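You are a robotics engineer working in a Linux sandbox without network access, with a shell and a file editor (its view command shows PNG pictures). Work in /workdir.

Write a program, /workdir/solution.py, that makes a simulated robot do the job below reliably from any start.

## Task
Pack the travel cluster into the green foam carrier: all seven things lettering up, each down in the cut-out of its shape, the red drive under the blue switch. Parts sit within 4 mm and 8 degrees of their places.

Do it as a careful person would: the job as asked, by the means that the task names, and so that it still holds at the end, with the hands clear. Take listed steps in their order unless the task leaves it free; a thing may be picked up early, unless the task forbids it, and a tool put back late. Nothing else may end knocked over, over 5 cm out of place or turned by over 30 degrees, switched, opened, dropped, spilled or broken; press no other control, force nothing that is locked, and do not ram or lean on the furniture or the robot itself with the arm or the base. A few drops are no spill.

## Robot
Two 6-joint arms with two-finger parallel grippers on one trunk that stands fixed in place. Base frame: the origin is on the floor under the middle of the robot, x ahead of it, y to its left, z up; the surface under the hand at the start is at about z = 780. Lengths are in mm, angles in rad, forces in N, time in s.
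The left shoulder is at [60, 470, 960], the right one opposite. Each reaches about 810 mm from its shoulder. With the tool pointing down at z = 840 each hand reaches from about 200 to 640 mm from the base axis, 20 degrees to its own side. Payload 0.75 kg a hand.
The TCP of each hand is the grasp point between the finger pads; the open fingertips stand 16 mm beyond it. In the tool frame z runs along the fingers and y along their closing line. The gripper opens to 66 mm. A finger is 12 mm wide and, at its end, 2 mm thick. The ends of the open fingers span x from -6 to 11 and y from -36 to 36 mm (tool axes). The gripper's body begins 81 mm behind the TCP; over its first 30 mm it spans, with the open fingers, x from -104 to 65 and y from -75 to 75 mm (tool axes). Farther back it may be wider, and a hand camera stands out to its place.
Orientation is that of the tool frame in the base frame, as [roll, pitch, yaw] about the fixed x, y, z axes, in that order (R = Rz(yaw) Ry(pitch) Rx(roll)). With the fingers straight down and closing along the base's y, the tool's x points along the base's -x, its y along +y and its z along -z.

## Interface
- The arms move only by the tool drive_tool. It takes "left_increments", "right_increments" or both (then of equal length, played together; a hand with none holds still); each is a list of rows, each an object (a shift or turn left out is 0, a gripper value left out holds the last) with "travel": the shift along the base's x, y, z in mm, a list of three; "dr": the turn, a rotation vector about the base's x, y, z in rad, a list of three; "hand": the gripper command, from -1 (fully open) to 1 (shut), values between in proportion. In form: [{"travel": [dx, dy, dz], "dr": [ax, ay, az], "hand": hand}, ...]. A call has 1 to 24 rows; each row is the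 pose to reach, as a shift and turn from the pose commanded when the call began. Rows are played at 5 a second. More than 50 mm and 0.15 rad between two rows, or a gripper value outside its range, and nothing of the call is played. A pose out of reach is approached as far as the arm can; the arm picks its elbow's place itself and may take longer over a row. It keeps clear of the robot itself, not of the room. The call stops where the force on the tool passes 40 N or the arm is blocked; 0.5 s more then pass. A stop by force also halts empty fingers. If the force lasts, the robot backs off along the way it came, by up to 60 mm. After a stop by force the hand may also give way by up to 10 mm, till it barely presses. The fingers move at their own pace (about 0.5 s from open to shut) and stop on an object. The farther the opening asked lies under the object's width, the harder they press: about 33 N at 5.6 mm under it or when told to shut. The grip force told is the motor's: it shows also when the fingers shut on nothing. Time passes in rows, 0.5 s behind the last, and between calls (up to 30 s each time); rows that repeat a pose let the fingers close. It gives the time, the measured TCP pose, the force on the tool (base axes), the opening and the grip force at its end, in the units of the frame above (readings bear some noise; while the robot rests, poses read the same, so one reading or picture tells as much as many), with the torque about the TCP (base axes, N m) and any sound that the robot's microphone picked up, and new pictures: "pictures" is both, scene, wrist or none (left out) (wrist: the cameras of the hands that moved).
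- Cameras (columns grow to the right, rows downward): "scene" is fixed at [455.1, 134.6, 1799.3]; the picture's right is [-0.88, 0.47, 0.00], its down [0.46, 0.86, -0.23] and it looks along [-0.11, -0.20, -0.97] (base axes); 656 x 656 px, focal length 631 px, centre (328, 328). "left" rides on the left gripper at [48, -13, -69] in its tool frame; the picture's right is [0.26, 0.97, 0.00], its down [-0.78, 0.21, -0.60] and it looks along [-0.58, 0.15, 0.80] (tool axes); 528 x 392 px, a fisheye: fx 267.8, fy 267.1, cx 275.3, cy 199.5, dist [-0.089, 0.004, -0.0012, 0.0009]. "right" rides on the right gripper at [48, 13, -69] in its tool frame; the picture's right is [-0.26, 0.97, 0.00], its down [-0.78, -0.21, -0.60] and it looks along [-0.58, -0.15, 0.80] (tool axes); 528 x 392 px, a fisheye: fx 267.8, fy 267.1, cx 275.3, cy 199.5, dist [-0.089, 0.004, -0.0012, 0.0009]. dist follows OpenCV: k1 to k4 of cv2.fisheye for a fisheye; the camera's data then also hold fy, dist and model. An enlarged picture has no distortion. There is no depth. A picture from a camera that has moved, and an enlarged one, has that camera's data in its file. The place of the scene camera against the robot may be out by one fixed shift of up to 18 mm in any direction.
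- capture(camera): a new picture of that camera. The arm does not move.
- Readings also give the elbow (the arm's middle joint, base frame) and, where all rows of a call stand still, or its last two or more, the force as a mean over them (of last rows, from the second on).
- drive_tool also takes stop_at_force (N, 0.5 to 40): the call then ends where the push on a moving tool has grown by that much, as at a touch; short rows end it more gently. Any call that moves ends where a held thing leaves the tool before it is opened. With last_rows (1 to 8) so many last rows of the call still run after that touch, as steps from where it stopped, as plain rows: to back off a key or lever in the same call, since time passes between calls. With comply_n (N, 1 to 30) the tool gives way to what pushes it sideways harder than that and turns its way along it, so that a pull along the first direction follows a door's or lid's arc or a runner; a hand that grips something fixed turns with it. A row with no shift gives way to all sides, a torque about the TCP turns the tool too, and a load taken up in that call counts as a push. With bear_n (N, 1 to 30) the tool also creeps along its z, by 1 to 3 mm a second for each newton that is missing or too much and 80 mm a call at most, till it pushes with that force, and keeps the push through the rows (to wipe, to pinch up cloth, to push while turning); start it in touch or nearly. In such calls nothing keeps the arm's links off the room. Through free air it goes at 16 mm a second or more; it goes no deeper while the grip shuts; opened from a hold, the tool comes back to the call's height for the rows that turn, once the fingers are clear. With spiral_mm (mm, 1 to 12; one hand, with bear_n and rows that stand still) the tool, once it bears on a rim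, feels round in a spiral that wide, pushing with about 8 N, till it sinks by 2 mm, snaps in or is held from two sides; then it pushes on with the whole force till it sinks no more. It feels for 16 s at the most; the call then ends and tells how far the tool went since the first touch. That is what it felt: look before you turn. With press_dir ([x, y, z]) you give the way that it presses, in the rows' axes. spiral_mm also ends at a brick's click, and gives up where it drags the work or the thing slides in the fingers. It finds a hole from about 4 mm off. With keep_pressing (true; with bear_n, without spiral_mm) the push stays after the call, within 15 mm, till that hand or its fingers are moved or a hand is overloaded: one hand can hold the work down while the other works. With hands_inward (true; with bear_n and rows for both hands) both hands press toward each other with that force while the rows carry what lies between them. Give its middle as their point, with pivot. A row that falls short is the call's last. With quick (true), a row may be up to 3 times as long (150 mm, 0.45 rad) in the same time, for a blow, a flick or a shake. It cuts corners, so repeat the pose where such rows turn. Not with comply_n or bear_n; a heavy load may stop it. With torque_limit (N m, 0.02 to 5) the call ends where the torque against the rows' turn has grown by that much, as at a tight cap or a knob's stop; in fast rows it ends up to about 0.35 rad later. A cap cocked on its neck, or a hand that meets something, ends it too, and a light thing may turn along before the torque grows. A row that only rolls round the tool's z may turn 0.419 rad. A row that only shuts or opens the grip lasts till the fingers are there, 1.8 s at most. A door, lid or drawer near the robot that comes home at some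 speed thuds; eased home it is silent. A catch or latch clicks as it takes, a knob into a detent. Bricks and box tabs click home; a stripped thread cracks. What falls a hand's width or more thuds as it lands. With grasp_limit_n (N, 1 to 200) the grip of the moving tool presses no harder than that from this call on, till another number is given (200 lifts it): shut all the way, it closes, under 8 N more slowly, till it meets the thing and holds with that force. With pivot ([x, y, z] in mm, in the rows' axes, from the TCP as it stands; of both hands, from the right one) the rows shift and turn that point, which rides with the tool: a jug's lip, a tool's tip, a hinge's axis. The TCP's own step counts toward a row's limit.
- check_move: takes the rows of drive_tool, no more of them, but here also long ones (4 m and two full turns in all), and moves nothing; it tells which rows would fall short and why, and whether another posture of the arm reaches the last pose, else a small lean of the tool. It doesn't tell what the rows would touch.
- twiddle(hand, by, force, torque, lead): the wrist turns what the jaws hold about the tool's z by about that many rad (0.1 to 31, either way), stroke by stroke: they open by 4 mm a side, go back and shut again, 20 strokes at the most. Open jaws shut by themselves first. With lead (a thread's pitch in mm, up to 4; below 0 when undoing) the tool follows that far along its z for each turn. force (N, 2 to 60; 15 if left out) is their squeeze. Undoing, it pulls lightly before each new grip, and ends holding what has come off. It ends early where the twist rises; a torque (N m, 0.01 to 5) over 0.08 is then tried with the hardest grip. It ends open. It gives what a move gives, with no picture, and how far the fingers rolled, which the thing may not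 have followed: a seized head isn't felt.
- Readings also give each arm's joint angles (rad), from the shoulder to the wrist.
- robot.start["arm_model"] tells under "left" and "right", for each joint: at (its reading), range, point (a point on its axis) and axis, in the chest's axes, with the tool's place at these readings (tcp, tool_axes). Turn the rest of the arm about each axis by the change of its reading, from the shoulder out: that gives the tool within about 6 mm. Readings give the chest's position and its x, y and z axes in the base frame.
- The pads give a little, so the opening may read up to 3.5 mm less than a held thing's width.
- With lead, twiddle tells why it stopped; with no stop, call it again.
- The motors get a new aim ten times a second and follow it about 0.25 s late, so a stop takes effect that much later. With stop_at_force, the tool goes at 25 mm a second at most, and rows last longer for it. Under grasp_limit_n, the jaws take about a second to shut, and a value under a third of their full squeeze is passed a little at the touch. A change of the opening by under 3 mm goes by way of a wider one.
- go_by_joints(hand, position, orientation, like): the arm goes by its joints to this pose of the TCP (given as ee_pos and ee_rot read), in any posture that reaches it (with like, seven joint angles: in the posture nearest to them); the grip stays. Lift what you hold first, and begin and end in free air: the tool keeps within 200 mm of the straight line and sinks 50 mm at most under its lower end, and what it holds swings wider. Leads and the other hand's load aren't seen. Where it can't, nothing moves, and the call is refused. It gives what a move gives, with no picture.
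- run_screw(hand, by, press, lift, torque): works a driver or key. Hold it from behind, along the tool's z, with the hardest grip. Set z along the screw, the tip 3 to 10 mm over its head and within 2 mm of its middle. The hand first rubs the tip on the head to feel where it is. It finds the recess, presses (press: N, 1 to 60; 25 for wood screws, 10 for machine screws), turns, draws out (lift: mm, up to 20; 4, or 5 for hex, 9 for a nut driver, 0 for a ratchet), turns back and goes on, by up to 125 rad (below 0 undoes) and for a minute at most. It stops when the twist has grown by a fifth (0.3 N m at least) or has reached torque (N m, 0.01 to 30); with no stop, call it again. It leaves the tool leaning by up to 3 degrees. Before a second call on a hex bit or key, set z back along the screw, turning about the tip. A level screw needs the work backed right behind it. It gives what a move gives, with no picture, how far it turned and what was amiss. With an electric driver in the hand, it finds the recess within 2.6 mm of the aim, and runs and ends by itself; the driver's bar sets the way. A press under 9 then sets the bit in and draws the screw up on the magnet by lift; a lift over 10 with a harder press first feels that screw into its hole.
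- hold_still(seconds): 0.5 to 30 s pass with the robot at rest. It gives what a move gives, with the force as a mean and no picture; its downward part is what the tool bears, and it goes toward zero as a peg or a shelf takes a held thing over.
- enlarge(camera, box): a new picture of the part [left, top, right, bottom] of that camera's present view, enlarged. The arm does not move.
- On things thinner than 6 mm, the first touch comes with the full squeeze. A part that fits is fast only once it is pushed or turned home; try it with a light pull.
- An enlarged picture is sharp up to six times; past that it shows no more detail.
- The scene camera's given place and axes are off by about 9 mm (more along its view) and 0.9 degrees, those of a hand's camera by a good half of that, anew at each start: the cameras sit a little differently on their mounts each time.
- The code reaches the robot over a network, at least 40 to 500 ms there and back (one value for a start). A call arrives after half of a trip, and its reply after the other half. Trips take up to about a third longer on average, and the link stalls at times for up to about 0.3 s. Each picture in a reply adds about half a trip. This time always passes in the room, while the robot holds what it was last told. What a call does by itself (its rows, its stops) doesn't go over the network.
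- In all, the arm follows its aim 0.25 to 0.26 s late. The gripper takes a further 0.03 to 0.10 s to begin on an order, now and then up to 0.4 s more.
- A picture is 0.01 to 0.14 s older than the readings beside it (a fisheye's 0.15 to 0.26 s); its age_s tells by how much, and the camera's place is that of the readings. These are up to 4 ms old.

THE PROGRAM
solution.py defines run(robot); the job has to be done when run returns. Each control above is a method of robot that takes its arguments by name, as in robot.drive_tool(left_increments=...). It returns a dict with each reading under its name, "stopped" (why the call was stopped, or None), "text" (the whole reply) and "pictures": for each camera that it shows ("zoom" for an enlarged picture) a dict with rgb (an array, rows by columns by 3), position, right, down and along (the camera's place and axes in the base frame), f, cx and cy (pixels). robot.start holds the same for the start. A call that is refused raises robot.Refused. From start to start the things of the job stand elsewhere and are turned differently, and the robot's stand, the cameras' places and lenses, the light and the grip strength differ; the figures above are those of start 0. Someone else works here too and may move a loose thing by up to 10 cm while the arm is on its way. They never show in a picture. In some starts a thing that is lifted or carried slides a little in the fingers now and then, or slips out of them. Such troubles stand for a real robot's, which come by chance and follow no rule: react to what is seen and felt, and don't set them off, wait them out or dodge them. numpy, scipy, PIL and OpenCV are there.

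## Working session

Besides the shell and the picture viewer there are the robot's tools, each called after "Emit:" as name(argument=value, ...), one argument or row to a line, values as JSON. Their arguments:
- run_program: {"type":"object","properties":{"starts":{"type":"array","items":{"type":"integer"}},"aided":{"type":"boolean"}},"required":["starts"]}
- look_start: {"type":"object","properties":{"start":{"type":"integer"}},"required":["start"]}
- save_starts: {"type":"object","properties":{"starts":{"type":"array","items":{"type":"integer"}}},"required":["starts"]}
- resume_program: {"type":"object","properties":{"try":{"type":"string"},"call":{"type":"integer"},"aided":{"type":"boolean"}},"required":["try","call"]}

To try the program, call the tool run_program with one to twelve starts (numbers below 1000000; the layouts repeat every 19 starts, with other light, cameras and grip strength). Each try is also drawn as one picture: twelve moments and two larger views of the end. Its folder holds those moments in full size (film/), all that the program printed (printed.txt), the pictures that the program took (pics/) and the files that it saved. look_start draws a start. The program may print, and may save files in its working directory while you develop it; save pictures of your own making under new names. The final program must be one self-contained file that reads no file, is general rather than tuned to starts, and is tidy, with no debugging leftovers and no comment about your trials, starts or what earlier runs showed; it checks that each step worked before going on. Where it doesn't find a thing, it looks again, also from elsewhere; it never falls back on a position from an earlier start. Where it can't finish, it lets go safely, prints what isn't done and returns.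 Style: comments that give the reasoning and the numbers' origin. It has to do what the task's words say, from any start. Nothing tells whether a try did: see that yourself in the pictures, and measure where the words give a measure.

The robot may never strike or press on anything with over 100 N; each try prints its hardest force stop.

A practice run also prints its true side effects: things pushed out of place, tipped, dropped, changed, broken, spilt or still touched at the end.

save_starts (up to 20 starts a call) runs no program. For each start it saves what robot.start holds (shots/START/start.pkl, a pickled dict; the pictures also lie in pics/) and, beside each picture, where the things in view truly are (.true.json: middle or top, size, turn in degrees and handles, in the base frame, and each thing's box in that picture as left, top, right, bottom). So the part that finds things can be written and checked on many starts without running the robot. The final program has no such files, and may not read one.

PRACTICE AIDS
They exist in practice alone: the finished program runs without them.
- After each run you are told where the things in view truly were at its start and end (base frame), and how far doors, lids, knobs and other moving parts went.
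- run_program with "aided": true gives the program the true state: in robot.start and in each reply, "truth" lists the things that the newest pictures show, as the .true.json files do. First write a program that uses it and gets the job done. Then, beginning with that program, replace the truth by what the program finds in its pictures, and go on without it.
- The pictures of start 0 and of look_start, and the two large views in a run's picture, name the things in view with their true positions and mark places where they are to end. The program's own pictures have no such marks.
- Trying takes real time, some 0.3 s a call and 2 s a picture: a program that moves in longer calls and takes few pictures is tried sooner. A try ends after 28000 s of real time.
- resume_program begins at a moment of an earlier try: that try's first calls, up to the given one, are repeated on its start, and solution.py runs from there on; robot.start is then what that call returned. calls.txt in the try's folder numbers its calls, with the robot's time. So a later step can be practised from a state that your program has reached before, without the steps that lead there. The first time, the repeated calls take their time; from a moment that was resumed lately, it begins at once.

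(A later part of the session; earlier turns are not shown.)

```bash
cd /workdir; ls; ls dev dev/parts runs | head -150; wc -l dev/parts/*; cat dev/mk.sh
```

```text
__pycache__
dev
pics
runs
shots
solution.py
start0
dev:
__pycache__
e_cfit.py
e_drags.py
e_edge.py
e_edge2.py
e_edge3.py
e_edge4.py
e_fing.py
e_letter.py
e_m2.py
e_moves.py
e_plan.py
e_rand.py
e_scene.py
e_servo.py
e_still.py
e_thing.py
e_tone.py
e_top.py
ed.py
explore1.py
flip.py
harness.py
kin0.py
lay.py
lib0.py
load.py
mk.sh
parts
parts_019
parts_021
parts_022
parts_v1
reach1.py
t_drag.py
t_ins.py
t_rake.py
t_servo.py
til.py
vis0.py

dev/parts:
10_base.py
20_things.py
30_vision.py
40_arm.py
50_hand.py
60_plan.py
70_job.py

runs:
002_start1
003_start1
004_start1
005_start1
006_start1
007_start13
007_start3
008_start1
008_start22
010_start1
011_start1
011_start20
012_start1
012_start20
012_start7
013_start3
013_start6
014_start0
015_start13
015_start17
016_start6
017_start38
017_start39
017_start40
017_start41
018_start42
018_start43
018_start44
018_start45
018_start46
018_start47
018_start48
018_start49
018_start50
018_start51
018_start52
018_start53
019_start61
019_start62
019_start64
019_start65
019_start66
019_start68
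019_start69
019_start70
020_start71
020_start72
020_start73
020_start74
020_start75
020_start80
020_start81
020_start83
021_start102
021_start76
021_start77
021_start78
021_start79
021_start82
021_start84
021_start92
022_start85
022_start86
022_start87
022_start88
022_start89
022_start90
022_start92
022_start93
   99 dev/parts/10_base.py
  129 dev/parts/20_things.py
  440 dev/parts/30_vision.py
  261 dev/parts/40_arm.py
  107 dev/parts/50_hand.py
  370 dev/parts/60_plan.py
  468 dev/parts/70_job.py
 1874 total
#!/bin/bash
cd /workdir/dev; cat parts/[1-9]*.py "$@" > ../solution.py; python3 -m py_compile ../solution.py && wc -l ../solution.py
```

```bash
cd /workdir/dev; cat parts/10_base.py parts/20_things.py; cat flip.py
```

```text
import copy
import itertools
from collections import Counter, namedtuple
from functools import partial

import cv2
import numpy as np
from scipy.ndimage import gaussian_filter
from scipy.spatial import ConvexHull, cKDTree
from scipy.spatial.transform import Rotation

DEG = np.pi / 180
UP = np.array([0.0, 0.0, 1.0])


# ---------------------------------------------------------------- poses (4 x 4 matrices, mm)

def pose(rot, place):
    m = np.zeros(np.shape(rot)[:-2] + (4, 4))
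    m[..., :3, :3], m[..., :3, 3], m[..., 3, 3] = rot, place, 1
    return m


def inverse(m):
    return np.linalg.inv(m)


def apply(m, points):
    """Points given in the frame(s) m, in the frame that m is given in."""
    place = m[:3, 3] if m.ndim == 2 else m[..., None, :3, 3]
    return np.asarray(points, float) @ np.swapaxes(m[..., :3, :3], -1, -2) + place


def turn(vector):
    return cv2.Rodrigues(np.asarray(vector, float))[0]


def about(axis, angle):
    """The turn(s) about the x (0), y (1) or z (2) axis."""
    rot = np.zeros(np.shape(angle) + (3, 3))
    a, b = (axis + 1) % 3, (axis + 2) % 3
    rot[..., axis, axis] = 1
    rot[..., a, a] = rot[..., b, b] = np.cos(angle)
    rot[..., b, a], rot[..., a, b] = np.sin(angle), -np.sin(angle)
    return rot


def turn_vector(rot):
    return Rotation.from_matrix(rot).as_rotvec()


def level(x, y, z, yaw=0.0):
    return pose(about(2, yaw), [x, y, z])


def shifted(m, by):
    return pose(m[..., :3, :3], m[..., :3, 3] + by)


def raised(m, by):
    return shifted(m, UP * by)


def yaw_of(m):
    return np.arctan2(m[..., 1, 0], m[..., 0, 0])


def tilt_of(m):
    return np.arccos(np.clip(m[2, 2], -1, 1))


def wrap(angle, period=2 * np.pi):
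    return (angle + period / 2) % period - period / 2


def norm(v):
    return np.linalg.norm(v, axis=-1)


def unit(v):
    return v / (norm(v)[..., None] + 1e-12)


def difference(a, b):
    """Shift and turn that take pose b to pose a, in the axes that both are given in."""
    return np.r_[a[:3, 3] - b[:3, 3], turn_vector(a[:3, :3] @ b[:3, :3].T)]


def between(a, b, share):
    step = difference(b, a) * share
    return pose(turn(step[3:]) @ a[:3, :3], a[:3, 3] + step[:3])


class Trouble(Exception):
    """A step did not work; the hands are in a state from which the job can go on."""


class Stopped(Trouble):
    """The robot ended a move early, for a force or a block."""


# ---------------------------------------------------------------- the things and the carrier
# All sizes were measured in close pictures. A thing's frame lies in the middle of its underside,
# x along its length; the carrier's frame lies in the middle of the foam's top.

TABLE = 780.0
FOAM_TOP = TABLE + 34
FOAM = np.array([334.0, 154.0])
CLEARANCE = 1.2                  # between a thing and each wall of its cut-out
PROUD = 11.0                     # how far the packed things stand over the foam


def rounded_ring(length, width, radius, z):
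    arcs = np.linspace(0, np.pi / 2, 12 if radius > 10 else 5)
    ring = []
    for quarter, signs in enumerate([(1, 1), (-1, 1), (-1, -1), (1, -1)]):
        angles = arcs + quarter * np.pi / 2
        middle = (np.array([length, width]) / 2 - radius) * signs
        ring.append(middle + radius * np.c_[np.cos(angles), np.sin(angles)])
    ring = np.vstack(ring)
    return np.c_[ring, np.full(len(ring), z)]


class Kind:
    """A kind of thing: a box with rounded upright edges and a 1 mm bevel."""

    def __init__(self, name, colour, size, radius):
        self.name, self.colour, self.size = name, colour, np.array(size, float)
        self.length, self.width, self.height = self.size
        self.radius, self.round = radius, 2 * radius == self.width
        # The turn about the vertical after which it fits its cut-out again.
        self.period = np.pi / 8 if self.round else np.pi / 2 if self.length == self.width else np.pi
        self.like_turns = pose(about(2, np.arange(0, 2 * np.pi - 0.01, self.period)), 0)
        self.hull = np.vstack([
            rounded_ring(self.length - 2 * bevel, self.width - 2 * bevel, radius - bevel, z)
            for bevel, z in [(1, 0), (0, 1), (0, self.height - 1), (1, self.height)]])
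        self.flat = self     # the same thing lying lettering up


class Lie(Kind):
    """A thing that rests on another face after a fall, or on its way back to lying lettering up.

    `rot` turns it so. A quarter turn that brings its x end to the top makes it the `next` kind."""

    def __init__(self, flat, rot, next_kind, next_yaw=0.0):
        size = np.round(np.abs(rot) @ flat.size)
        super().__init__(flat.name, flat.colour, size, flat.radius if size[2] == flat.height else 2)
        self.flat, self.flat_pose = flat, pose(rot, UP * self.height / 2 - rot @ UP * flat.height / 2)
        self.hull = apply(self.flat_pose, flat.hull)
        self.next = next_kind
        self.next_pose = pose(about(1, np.pi / 2) @ about(2, next_yaw), [-self.length / 2, 0, self.height / 2])


def add_lies(kind):
    """On its end, a thing has its lettering toward x, as far as that is known."""
    kind.on_end = Lie(kind, about(1, np.pi / 2) @ about(2, np.pi), kind, np.pi)
    kind.on_end.period, kind.on_end.like_turns = 2 * np.pi, np.eye(4)[None]
    kind.blank = Lie(kind, about(0, np.pi), kind.on_end)
    kind.shapes = [kind, kind.on_end]     # those that differ in their outline
    if kind.length > kind.width > kind.height:
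        kind.shapes.append(Lie(kind, about(0, np.pi / 2), kind.on_end, np.pi / 2))
    return kind


DRIVE = add_lies(Kind("red drive", "red", (72, 44, 16), 5))
SWITCH = add_lies(Kind("blue switch", "blue", (94, 56, 23), 4))
NODE = add_lies(Kind("white node", "white", (80, 38, 22), 7))
BATTERY = add_lies(Kind("orange battery", "orange", (97, 24, 24), 4))
CHARGER = add_lies(Kind("black charger", "black", (44, 44, 28), 5))
AERIAL = add_lies(Kind("yellow aerial", "yellow", (50, 50, 23), 25))
CARRIER = Kind("carrier", "foam", (342, 162, FOAM_TOP - TABLE), 2)


class Pocket:
    """A cut-out: its rim and its floor as poses of the thing in the carrier's frame."""

    def __init__(self, kind, x, y, yaw=0.0, rim=0.0, top=PROUD):
        self.kind = kind
        self.rim = level(x, y, rim, yaw)
        self.floor = level(x, y, top - kind.height, yaw)
        self.size = kind.size[:2] + 2 * CLEARANCE


DRIVE_POCKET = Pocket(DRIVE, 20, 24, rim=-12, top=-13)     # it is cut into the floor of the next
SWITCH_POCKET = Pocket(SWITCH, 20, 24)
POCKETS = [DRIVE_POCKET, SWITCH_POCKET, Pocket(NODE, -131, 0, np.pi / 2), Pocket(NODE, -71, 0, np.pi / 2),
           Pocket(BATTERY, 20, -50), Pocket(CHARGER, 120, -37), Pocket(AERIAL, 120, 34)]
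NOTCH = np.array([28.0, 76.0])   # the finger room across the switch's cut-out


def along_edges(corners, step):
    """Evenly spread points on a closed line, and its direction at each."""
    ahead = np.roll(corners, -1, 0) - corners
    ends = np.r_[0, np.cumsum(norm(ahead))]
    marks = np.arange(step / 2, ends[-1], step)
    side = np.searchsorted(ends, marks, "right") - 1
    return corners[side] + unit(ahead[side]) * (marks - ends[side])[:, None], unit(ahead[side])


def foam_edges():
    """Points on the edges of the foam's top, and at each the way off the foam."""
    (a, b), (c, d) = SWITCH_POCKET.size / 2, NOTCH / 2
    half = np.array([(a, -b, 0), (a, b, 0), (c, b, 0), (c, d, 0), (-c, d, 0), (-c, b, 0)])
    rings = [rounded_ring(*FOAM, 0, 0)[::-1], apply(SWITCH_POCKET.rim, np.vstack([half, -half]))]
    for pocket in POCKETS[2:]:
        radius = pocket.size[0] / 2 if pocket.kind.round else 0
        rings.append(apply(pocket.rim, rounded_ring(*pocket.size, radius, 0)))
    points, ahead = (np.vstack(part) for part in zip(*[along_edges(ring, 4.0) for ring in rings]))
    return points, np.cross(UP, ahead)


FOAM_EDGES = foam_edges()


# ---------------------------------------------------------------- the fingers
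# Corners in the tool frame, y counted outward from the finger's inner face (from the hand cameras).

FINGERTIP = 16.0
FINGER_OUTLINE = np.array([(13.8, 13.3, -8), (9.3, 1.7, 16), (9.3, 0, 16), (-0.8, 0, 16), (-11.7, 3, -15)])
FINGER_PARTS = [np.vstack([FINGER_OUTLINE, [(-0.8, 1.7, 16), (-9.7, 14, -9), (15, 3, -15)]]),
                np.array([(x, y, z) for x, y, z in
                          [(-12, 3, -15), (-10, 14, -8), (-11, 24, -12), (-14, 30, -24), (-26, 36, -55),
                           (-26, 5, -55), (15, 3, -15), (14, 14, -8), (15, 24, -12), (17, 30, -24),
                           (22, 36, -55), (22, 5, -55)]])]


def finger(points, side, opening):
    return (points + [0, opening / 2, 0]) * [1, side, 1]

# ---- dev: lay things on wrong faces first
_lettered, _tg, _work = lettered, turning_grip, Job.work
_F = {}
def lettered(view, kind, at):
    r = _lettered(view, kind, at); d, s = top_detail(view, kind, at)
    log(f'        lettered {kind.name} {r} {np.percentile(np.abs(d[s]), 97) if s.any() else 0:.3f} vis {s.mean():.2f}')
    return (not r) if _F.get('kind') is kind else r
def turning_grip(lie):
    return lie.next_pose @ _tg(lie.next) if lie is _F.get('fake') else _tg(lie)
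def _upset(job, kind, side):
    L = job.layout; keep = kind.blank.next, kind.blank.next_pose
    job.survey(); piece = [p for p in L.loose if p.kind is kind][0]
    _F['kind'] = kind; job.sighted = [Piece(kind.blank, piece.pose)]
    if side:
        goal = kind.shapes[2] if len(kind.shapes) > 2 else kind.blank
        fake = _F['fake'] = Lie(kind, about(2, -np.pi / 2) @ kind.on_end.flat_pose[:3, :3], goal, np.pi)
        fake.period, fake.like_turns = 2 * np.pi, np.eye(4)[None]
        kind.blank.next, kind.blank.next_pose = fake, kind.blank.next_pose @ level(0, 0, 0, np.pi / 2)
    turns = 0
    for _ in range(6):
        job.survey(); odd = [p for p in L.loose if p.kind is not p.kind.flat and p.kind.flat is kind]
        st = odd and job.planner.right(odd[0])
        if not st: log('!! upset: no step'); break
        n = sum(job.planner.setbacks.values()); job.attempt(st)
        turns += isinstance(st, Turn) and n == sum(job.planner.setbacks.values())
        if turns == 2: break
    kind.blank.next, kind.blank.next_pose = keep; _F.clear(); job.sighted = []; job.fallen.add(kind); job.planner.setbacks.clear()
    log('!! UPSET DONE', kind.name, side, turns)
_cal = Job.calibrate
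def _cal2(job):
    _cal(job)
    y = job.layout.carrier[1, 3]; x = job.layout.carrier[0, 3]
    cases = {(469, 111): (NODE, 0), (457, 110): (CHARGER, 0), (415, -45): (SWITCH, 0), (440, 234): (BATTERY, 1), (527, 67): (AERIAL, 0),
             (376, 142): (NODE, 1), (443, -27): (DRIVE, 0), (441, -62): (BATTERY, 0), (489, 34): (DRIVE, 1), (510, 17): (SWITCH, 1)}
    kind, side = cases[min(cases, key=lambda c: np.hypot(c[0] - x, c[1] - y) + 30 * (c == (457, 110)) * 0)]
    _upset(job, kind, side)
Job.calibrate = _cal2
def _work2(job):
    job.calibrate(); Job.calibrate = lambda job: None
    ns = job.planner.next_step
    def nxt():
        kinds = job.fallen
        if any(p.kind in kinds for p in job.layout.packed): raise Trouble('test over')
        mine = [p for p in job.layout.loose if p.kind.flat in kinds]
        if mine and all(p.kind is p.kind.flat for p in mine):
            if _R.get('turned'): raise Trouble('test over: flat again')
            for p in mine:
                c = job.planner.pick_costs(p, job.layout.neighbours(p))
                if not _R.get(('seen', *np.round(p.pose[:2, 3] / 60))) and c.min() < NEVER:
                    _R[('seen', *np.round(p.pose[:2, 3] / 60))] = 1
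                    return Carry(p, job.planner.grip(p.kind, c), None, p.pose)
            raise Trouble('test over: nothing odd seen')
        st = ns(); _R['turned'] = _R.get('turned') or isinstance(st, Turn); return st
    job.planner.next_step = nxt
    _work(job)
Job.work = _work2
```

```bash
cd /workdir/dev; cat parts/30_vision.py
```

```text
# ---------------------------------------------------------------- pictures
# A pixel's tone is (log red/green, log blue/green, log green) less that of the table's wood in the
# same camera, which takes out colour cast and brightness. Each colour is a line of tones, from
# pale under glare to full, with the range of its log green.

COLOURS = {
    "wood": ([(-0.03, 0.04), (0.1, -0.08)], (-1.3, 0.35)),
    "foam": ([(-0.29, 0.2), (-0.29, 0.13), (-0.38, 0.0)], (-1.2, 0.8)),
    "white": ([(-0.09, 0.2), (-0.3, 0.38), (-0.32, 0.47)], (-0.1, 1.0)),
    "black": ([(0.0, 0.2), (-0.16, 0.31), (-0.3, 0.47)], (-3.0, -0.3)),
    "blue": ([(-0.42, 0.6), (-0.58, 0.75), (-1.1, 1.1)], (-1.6, 0.3)),
    "red": ([(0.25, 0.3), (0.44, 0.27), (0.9, 0.1), (1.4, 0.15)], (-2.0, 0.2)),
    "orange": ([(0.15, 0.05), (0.45, -0.45), (0.6, -0.8), (0.9, -1.4)], (-0.1, 0.5)),
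    "yellow": ([(-0.2, -0.12), (-0.18, -0.35), (0.0, -0.6), (0.05, -1.6)], (0.0, 0.9)),
}
TONE_LOW, TONE_STEP, TONE_BINS = np.array([-1.2, -1.8, -2.6]), np.array([0.04, 0.04, 0.1]), (66, 76, 36)


def colour_table():
    """For each bin of tones the number of the nearest colour."""
    tones = TONE_LOW + TONE_STEP * (np.moveaxis(np.indices(TONE_BINS), 0, -1) + 0.5)
    distances = []
    for line, (dark, bright) in COLOURS.values():
        dots = np.vstack([np.linspace(a, b, 12) for a, b in zip(line, line[1:])])
        off_line = norm(tones[:, :, 0, None, :2] - dots).min(-1)[..., None]
        distances.append(np.hypot(off_line, 0.5 * (tones[..., 2] - np.clip(tones[..., 2], dark, bright))))
    return np.argmin(distances, 0).astype(np.uint8)


COLOUR_TABLE = colour_table()


def tone_bins(tones):
    return np.clip((tones - TONE_LOW) / TONE_STEP, 0, np.array(TONE_BINS) - 1).astype(int)


def sample(image, pixels):
    pixels = np.asarray(pixels, np.float32)
    return cv2.remap(image, pixels[..., 0], pixels[..., 1], cv2.INTER_LINEAR)


def grid(middle, reach, step, z):
    """Points of a level square; rows run along y, columns along x."""
    marks = np.arange(-reach, reach + step / 2, step)
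    x, y = np.meshgrid(middle[0] + marks, middle[1] + marks)
    return np.dstack([x, y, np.full_like(x, z)])


def camera_pose(picture):
    axes = np.transpose([picture["right"], picture["down"], picture["along"]])
    return pose(Rotation.from_matrix(axes).as_matrix(), picture["position"])


class View:
    """A picture with the pose of its camera. `clear` marks the pixels that may be judged."""

    def __init__(self, picture, at, wood=None):
        self.pose, self.rgb, self.bend = at, picture["rgb"], picture.get("dist")
        self.focal = np.array([picture["f"], picture.get("fy", picture["f"])])
        self.centre = np.array([picture["cx"], picture["cy"]])
        self.light = ((self.rgb.astype(np.float32) / 255 + 0.055) / 1.055) ** 2.4
        self.clear = np.ones(self.rgb.shape[:2], np.float32)
        if self.bend is not None:    # the fisheye's circle ends 267 px from its centre
            rows, columns = np.indices(self.clear.shape)
            self.clear[np.hypot(columns - self.centre[0], rows - self.centre[1]) > 261] = 0
        red, green, blue = cv2.split(np.log(cv2.GaussianBlur(self.rgb.astype(np.float32), (0, 0), 0.6) + 6))
        self.tone = np.dstack([red - green, blue - green, green])
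        self.wood = self.wood_tone() if wood is None else wood
        self.tone -= self.wood
        self.colours = COLOUR_TABLE[tuple(np.moveaxis(tone_bins(self.tone), -1, 0))]

    def wood_tone(self):
        """The median of what is brown on the table in front of the robot."""
        pixels = self.project(grid((600, 0), 300, 4, TABLE))
        tones = sample(self.tone, pixels)[sample(self.clear, pixels) > 0.99]
        brown = tones[(np.abs(tones[:, :2] - [0.35, -0.5]) < 0.25).all(1)]
        return np.median(brown, 0) if len(brown) > 100 else np.array([0.32, -0.47, 4.75], np.float32)

    def project(self, points):
        seen = apply(inverse(self.pose), points)
        if self.bend is None:
            return seen[..., :2] / np.maximum(seen[..., 2:], 1e-3) * self.focal + self.centre
        angle = np.arctan2(norm(seen[..., :2]), seen[..., 2])
        inside = np.minimum(angle, 1.3) ** 2
        radius = angle * (1 + sum(k * inside ** (i + 1) for i, k in enumerate(self.bend)))
        return unit(seen[..., :2]) * radius[..., None] * self.focal + self.centre

    def at_height(self, at, z):
        """A pose shifted along the line of sight to a height."""
        ray = self.pose[:3, 3] - at[:3, 3]
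        return shifted(at, ray * (z - at[2, 3]) / ray[2])

    def shows(self, *colours):
        return np.float32([colour in colours for colour in COLOURS])[self.colours]

    def silhouette(self, points):
        """Those of a convex body's points that make its outline, in order."""
        rays = points - self.pose[:3, 3]
        ahead = unit(unit(rays).mean(0))
        across = unit(np.cross(self.pose[:3, 1], ahead))
        flat = rays @ np.c_[across, np.cross(ahead, across)] / np.maximum(rays @ ahead, 1)[:, None]
        return points[cv2.convexHull(flat.astype(np.float32) * 1000, returnPoints=False)[:, 0]]

    def outline(self, points, sunk_to=-np.inf):
        """Points along a convex body's outline above a height, and at each the way off the body."""
        corners = self.silhouette(np.c_[points[:, :2], np.maximum(points[:, 2], sunk_to)])
        line, ahead = along_edges(corners, 1.5)
        outward = unit(np.cross(ahead, line - self.pose[:3, 3]))
        return line, outward * np.sign(((line - corners.mean(0)) * outward).sum(1))[:, None]

    def beside(self, points, outline):
        """Which points show at least 5 px outside an outline."""
        return (unit(points - self.pose[:3, 3]) @ outline[1].T).max(1) > 5 / self.focal[0]

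    def without(self, bodies, margin=3):
        """The same view with what these convex bodies cover left unjudged."""
        other = copy.copy(self)
        other.clear = self.clear.copy()
        for points in bodies:
            line = self.project(self.outline(points)[0])
            line = np.round(np.clip(line, -2000, 2000)).astype(np.int32)
            cv2.fillPoly(other.clear, [line], 0)
            cv2.polylines(other.clear, [line], True, 0, 2 * margin)
        return other

    def from_above(self, image, points):
        """An image's values at points of the room, and how well each is seen."""
        pixels = self.project(points)
        seen = sample(self.clear, pixels)
        return sample(image, pixels) * seen, seen


# ---------------------------------------------------------------- finding things roughly

def beyond(points, lines):
    """How far each point lies outside the region within lines given as rows (x, y, offset)."""
    return (points[..., :2] @ lines[:, :2].T + lines[:, 2]).max(-1, initial=-np.inf)


def search(view, colour, size, z, middle, reach, step, yaws, edges=np.zeros((0, 3))):
    """Where level rectangles (with one yaw: discs) of a colour lie: [(score, pose)], best first.

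    The score is the share of the colour inside the shape, less a fine for the same colour in a
    ring round it; what is hidden, or beyond the table's edges, counts for little."""
    points = grid(middle, reach + size[0] / 2, step, z)
    found, seen = (image * (beyond(points, edges) < 0) for image in view.from_above(view.shows(colour), points))
    found = cv2.morphologyEx(found, cv2.MORPH_CLOSE, np.ones((5, 5)))    # fills in the lettering
    pad = int((norm(size[:2]) / 2 + 12) / step) + 1
    spots = grid((0, 0), pad * step, step, 0)
    outside = [(np.abs(spots @ turn([0, 0, yaw]))[..., :2] - size[:2] / 2).max(-1) for yaw in yaws]
    if len(yaws) == 1:
        outside = [norm(spots) - size[0] / 2]
    kernels = [[(area / area.sum()).astype(np.float32) for area in (gap < 0, (gap > 4) & (gap < 12))]
               for gap in outside]
    padded = [np.pad(image, pad) for image in (found, seen)]
    out = []
    for left, top, wide, high, area in cv2.connectedComponentsWithStats(np.uint8(found > 0.5))[2][1:]:
        if not 0.2 < area * step ** 2 / (size[0] * size[1]) < 8:
            continue
        parts = [image[top:top + high + 2 * pad, left:left + wide + 2 * pad] for image in padded]
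        scores = []
        for pair in kernels:
            (inner, inner_seen), (ring, ring_seen) = (
                [cv2.matchTemplate(part, kernel, cv2.TM_CCORR) for part in parts] for kernel in pair)
            scores.append(inner / (0.7 * inner_seen + 0.3) - 1.5 * ring / (0.7 * ring_seen + 0.3))
        yaw, row, column = np.unravel_index(np.argmax(scores), np.shape(scores))
        place = points[top + row, left + column]
        if norm(place[:2] - middle[:2]) < reach:
            out.append((np.max(scores), level(*place, yaws[yaw])))
    return sorted(out, key=lambda hit: -hit[0])


def search_thing(view, kind, middle, reach, edges):
    yaws = [0.0] if kind.round else np.arange(0, kind.period, 6 * DEG)
    lift = 0.6 * kind.height     # seen at a slant, the outline lies about this high
    found = search(view, kind.colour, kind.size, TABLE + lift, middle, reach, 2.5, yaws, edges)
    return [(score, raised(at, -lift)) for score, at in found if score > 0.25]


def find_table(view):
    """The table's near edge and its two ends, as rows (x, y, offset) that give distances beyond them.

    The floor is as brown as the table, but has no grain. An end out of view is put where the view ends."""
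    points = grid((450, 0), 750, 2, TABLE)
    grey, wood = (view.from_above(image, points)[0] for image in (view.tone[..., 2], view.shows("wood")))
    grain = gaussian_filter(np.minimum(np.abs(gaussian_filter(grey, 1) - gaussian_filter(grey, 2.5)), 0.06), 2)
    grain[grey < -0.7] = 0     # in deep shade it is the camera's noise
    ahead, middle = np.abs(points[..., 0] - 520) < 150, np.abs(points[..., 1]) < 450
    votes = np.where(grain > 0.45 * np.median(grain[ahead & middle & (wood > 0.5)]), 1, -2) * (wood > 0.5)
    votes[points[..., 0] < 180] = 0     # the robot's chest
    edges = []
    for heading, part in ((90, ahead), (-90, ahead), (180, middle)):
        lines = []
        for outward in about(2, np.radians(heading + np.arange(-3, 3.1, 0.5)))[:, :2, 0]:
            distances = np.maximum((points[part][:, :2] - [520, 0]) @ outward, 0).astype(int)
            sums = np.cumsum(np.bincount(distances, votes[part]))
            lines.append((sums.max(), *outward, 10 - sums.argmax() - 520 * outward[0]))    # the blur adds 10 mm
        edges.append(max(lines)[1:])
        middle &= beyond(points, np.array(edges)) < 0
    return np.array(edges)


# ---------------------------------------------------------------- fitting outlines closely

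class Fit(namedtuple("Fit", "pose share count")):
    """Share and count are of the edge points in view that end within about a pixel of an edge."""

    @property
    def quality(self):
        return self.share * min(self.count / 60, 1)


class Probes:
    """Short lines of pixels across a model's edges, from inside to outside."""

    def __init__(self, view, points, outward, width):
        pixels = view.project(points)
        along = unit(view.project(points + 0.1 * np.cross(outward, unit(points - view.pose[:3, 3]))) - pixels)
        normals = along[:, ::-1] * [1, -1]
        normals *= np.sign(((view.project(points + 0.1 * outward) - pixels) * normals).sum(1))[:, None]
        self.view, self.width = view, width
        self.step = max(0.5, width / 8)
        self.half = int(max(2.5, 0.6 * width) / self.step)     # samples on each side of an edge
        count = int(width / self.step) + self.half
        self.offsets = (np.arange(-count, count) + 0.5) * self.step
        lines = pixels[:, None] + normals[:, None] * self.offsets[:, None]
        keep = sample(view.clear, lines)[:, count - self.half:count + self.half].min(1) > 0.99
        keep &= norm(normals) > 0.5
        self.points, self.pixels, self.normals = points[keep], pixels[keep], normals[keep]
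        self.lines, self.along = lines[keep], along[keep]

    def values(self, image):
        return sum(sample(image, self.lines + side * self.along[:, None]) for side in (-1, 0, 1)) / 3

    def drop(self, values):
        """At each place along the lines: the mean just inside less the mean just outside."""
        sums = np.cumsum(np.insert(values, 0, 0, axis=1), 1) / self.half
        h = self.half
        return 2 * sums[:, h:-h] - sums[:, :-2 * h] - sums[:, 2 * h:]

    def pick(self, strength, least):
        """The offset of the strongest near edge on each line, and whether there is one."""
        places = self.offsets[self.half - 1:-self.half] + self.step / 2
        strength = strength * (self.drop(np.abs(np.gradient(self.values(self.view.clear), axis=1))) == 0)
        best = (strength - 0.4 * least * np.abs(places) / self.width).argmax(1)
        rows = np.arange(len(best))
        offsets, found = places[best], strength[rows, best] > least
        if self.step == 0.5:
            # Blur mixes light evenly, so the edge lies in the middle of the change in light.
            light = self.values(self.view.light)
            change = np.maximum(-(np.diff(light, axis=1) * self.drop(light)[rows, best][:, None]).sum(-1), 0)
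            middles = self.offsets[1:] - self.step / 2
            weights = change ** 2 * (np.abs(middles - offsets[:, None]) < 2.2) + 1e-20
            offsets = np.clip((weights * middles).sum(1) / weights.sum(1), offsets - 1.5, offsets + 1.5)
        return offsets, found

    def colour_edges(self, colour):
        """Edges of a body, by the tones that this very picture shows inside and outside it."""
        bins = tuple(np.moveaxis(tone_bins(self.values(self.view.tone)) // 2, -1, 0))
        is_colour = self.values(self.view.shows(colour))
        sure = self.values(self.view.clear) * np.minimum(np.abs(self.offsets) / self.width, 1)
        counts = []
        for weights in ((self.offsets < 0) * (0.2 + 0.8 * is_colour), (self.offsets > 0) * (1 - 0.8 * is_colour)):
            table = np.zeros(np.array(TONE_BINS) // 2)
            np.add.at(table, bins, weights * sure)
            counts.append(gaussian_filter(table, 0.6)[bins] + 0.01)
        return self.pick(self.drop(counts[0] / (counts[0] + counts[1])), 0.3)

    def dark_edges(self):
        return self.pick(-self.drop(self.values(self.view.tone)[..., 2]), 0.15)

    def foam_edges(self):
        """Edges of the foam's top, which is brighter than the walls and the shell beside it."""
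        foam = self.values(self.view.shows("foam", "white"))
        on_foam = np.cumsum(np.insert(foam, 0, 0, axis=1), 1)
        on_foam = (on_foam[:, self.half:-self.half] - on_foam[:, :-2 * self.half]) / self.half > 0.5
        darker = self.drop(self.values(self.view.tone)[..., 2])
        return self.pick((np.minimum(darker, 0.15) + 0.1 * darker) * on_foam, 0.035)


def fit(view, at, edges, widths, expected, doubt):
    """Move a model's pose till its edges lie on those of the picture.

    edges(at) gives sets of (points, outward, how to find them, their play in mm). `doubt` tells
    how far the model may lie from the expected pose (3 in mm, 3 in rad, in its own axes)."""
    for width in widths:
        sets = []
        for points, outward, find, play in edges(at):
            probes = Probes(view, points, outward, width) if len(points) else None
            if probes and len(probes.points):
                offsets, found = find(probes)
                sets.append((probes.points, probes.pixels + probes.normals * offsets[:, None], probes.normals,
                             found, play * view.focal[0] / norm(probes.points - view.pose[:3, 3])))
        if sum(len(one[0]) for one in sets) < 10:
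            return Fit(at, 0.0, 0)
        points, goal, normals, found, play = (np.concatenate(part) for part in zip(*sets))
        points = apply(inverse(at), points)
        for scale in np.array([1.0, 0.5, 0.25, 0.2]) * width:
            pixels = view.project(apply(at, points))
            miss = ((goal - pixels) * normals).sum(1)
            slope = np.transpose([((view.project(apply(at, points + axis * 0.01)) - pixels) * normals).sum(1)
                                  for axis in np.eye(3)]) / 0.01
            slope = np.c_[slope, np.cross(points, slope)]
            # Neighbouring points err together, so each counts as if it were 1.5 px uncertain or more.
            weights = found / (1 + (miss / (scale + play)) ** 2) / (max(1.5, 0.6 * width) + 2 * play) ** 2
            off = difference(inverse(at) @ expected, np.eye(4))
            step = np.linalg.solve((slope.T * weights) @ slope + np.diag(doubt ** -2.0),
                                   (slope.T * weights) @ miss + off / doubt ** 2)
            at = at @ pose(turn(step[3:]), step[:3])
    good = found & (np.abs(miss) < 1.2 + play)
    return Fit(at, good.mean(), good.sum())


def spread(xy, z, tilt, yaw):
    return np.array([xy, xy, z, tilt * DEG, tilt * DEG, yaw * DEG])


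def widths_for(view, at, reach):
    """Shrinking search widths in px, for a pose that may be `reach` mm off."""
    first = np.clip(reach * view.focal[0] / norm(at[:3, 3] - view.pose[:3, 3]), 4, 36)
    return list(np.geomspace(first, 2, int(np.log(first / 2) / 0.35) + 2))


def fit_thing(view, kind, at, doubt, sunk_to=-np.inf):
    """`sunk_to` is the height of the rim that hides a thing's lower part."""
    def edges(body, at):
        yield *view.outline(apply(at, body), sunk_to), partial(Probes.colour_edges, colour=kind.colour), 0

    shapes = [kind.hull]
    if kind.colour in ("black", "white") and view.bend is not None:
        # Their sides may take on the table's tone, and then only the top stands out.
        shapes.append(kind.hull[kind.hull[:, 2] > kind.height - 2])
    return max((fit(view, at, partial(edges, body), widths_for(view, at, 1.5 * doubt[0]), at, doubt)
                for body in shapes), key=lambda result: result.quality)


def fit_carrier(view, at, doubt, packed=()):
    """Packed things hide the edges of their cut-outs, so their own outlines stand in for those."""
    packed = [pocket for pocket in packed if pocket is not DRIVE_POCKET]

    def edges(at):
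        things = [view.outline(apply(at @ pocket.floor, pocket.kind.hull), at[2, 3]) for pocket in packed]
        foam = apply(at, FOAM_EDGES[0]), FOAM_EDGES[1] @ at[:3, :3].T
        for pocket, own in zip([None, *packed], [foam, *things]):
            points, outward = (part[::2 if pocket else 1] for part in own)
            free = np.all([view.beside(points, other) for other in things if other is not own]
                          + [np.ones(len(points))], 0)
            find = partial(Probes.colour_edges, colour=pocket.kind.colour) if pocket else Probes.foam_edges
            yield points[free], outward[free], find, CLEARANCE if pocket else 0

    return fit(view, at, edges, widths_for(view, at, 1.5 * doubt[0]), at, doubt)


def fit_fingers(view, tool, opening):
    """The tool's pose as the hand camera sees it. The camera sits some 5 mm off its given place."""
    points, outward, eye = [], [], apply(inverse(tool), view.pose[:3, 3])
    for side in (-1, 1):
        corners = finger(FINGER_OUTLINE, side, opening)
        middle = corners.mean(0)
        for a, b in zip(corners, corners[1:]):
            line = np.linspace(a, b, int(min(norm(b - a) / 0.4, 30)) + 2)[1:-1]
            away = unit(np.cross(b - a, eye - line))
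            points.append(line)
            outward.append(away * np.sign(((line - middle) * away).sum(1))[:, None])
    points, outward = np.vstack(points), np.vstack(outward)
    across, deep = np.arange(-14, 15, 1.4), np.arange(-24, 25, 3.0)
    shifts = np.array(list(itertools.product(across, across, deep))) @ view.pose[:3, :3].T @ tool[:3, :3]
    # Light, capped a little under the wood's, shows the outline but hardly the finger's own edges.
    bright = np.minimum(np.exp(2 * view.tone[..., 2]), 0.7)
    inner, outer = (sample(bright, view.project(apply(tool, (points + by * outward)[::3] + shifts[:, None])))
                    for by in (-1.2, 1.2))

    def edges(at):
        yield apply(at, points), outward @ at[:3, :3].T, Probes.dark_edges, 0

    fits = [fit(view, tool @ pose(np.eye(3), shift), edges, (5, 3, 2), tool, spread(7, 7, 0.5, 0.5))
            for shift in shifts[np.argsort((inner - outer).mean(1))[:4]]]
    return max(fits, key=lambda result: result.count)


def top_detail(view, kind, at):
    """The fine detail at points on a thing's top, and which of them are in view."""
    points = grid((0, 0), kind.length / 2, 0.5, kind.height).reshape(-1, 3)
    pixels = view.project(apply(at, points[gap_to(points[:, None] * [1, 1, 0], kind, np.eye(4)) < -3.5]))[None]
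    grey = np.sqrt(view.light.mean(2))
    detail = cv2.GaussianBlur(grey, (0, 0), 1) - cv2.GaussianBlur(grey, (0, 0), 3)
    return sample(detail, pixels)[0], sample(view.clear, pixels)[0] > 0.99


def lettering(view, kind, at):
    """A thing's lettering as a unit vector. It is alike only within about a pixel."""
    return unit(top_detail(view, kind, at)[0])


def lettered(view, kind, at):
    """Whether a thing's top bears lettering. From close by, that gives 0.05 or more and a blank face 0.01."""
    detail, seen = top_detail(view, kind, at)
    return seen.mean() < 0.5 or np.percentile(np.abs(detail[seen]), 97) > 0.028


def best_fit(fits):
    """The first very good one of fits made as they are needed, or else the best."""
    best = Fit(None, 0.0, 0)
    for result in fits:
        best = max(best, result, key=lambda one: one.quality)
        if best.quality > 0.86:
            break
    return best


def nudged(at, shift, tilt):
    """A pose, and then others round it to start a fit from."""
    steps = [(0, 0, 0), (shift, 0, 0), (-shift, 0, 0), (0, 0, shift), (0, 0, -shift), (0, shift, 0), (0, -shift, 0)]
    tilts = [(0, tilt, 0), (0, -tilt, 0), (tilt, 0, 0), (-tilt, 0, 0)] if tilt else []
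    return [at @ level(*step) for step in steps] + [at @ pose(turn(np.radians(way)), 0) for way in tilts]


def like(kind, at, near):
    """Of the turns in which a thing looks the same, the one nearest to another pose's."""
    off = yaw_of(at) - yaw_of(near)
    return at @ level(0, 0, 0, (0 if kind.round else wrap(off, kind.period)) - off)


def find_carrier(view, near, reach, doubt, packed=()):
    """The carrier within `reach` of a pose; with no pose, anywhere and either way round."""
    def starts():
        if near is not None:
            yield near
        middle = np.array([480, 0]) if near is None else near[:2, 3]
        yaws = np.arange(-90, 90, 4) * DEG + (0 if near is None else yaw_of(near))
        for _, at in search(view, "foam", FOAM, FOAM_TOP, middle, reach, 5, yaws)[:2]:
            for along, flip in itertools.product((0, -20, 20), (0, np.pi) if near is None else (0,)):
                yield at @ level(along, 0, 0, flip)
        if near is not None:
            for x, y in itertools.product((-22, 0, 22), repeat=2):
                yield near @ level(x, y, 0)

    return best_fit(fit_carrier(view, at, doubt, packed) for at in starts())
```

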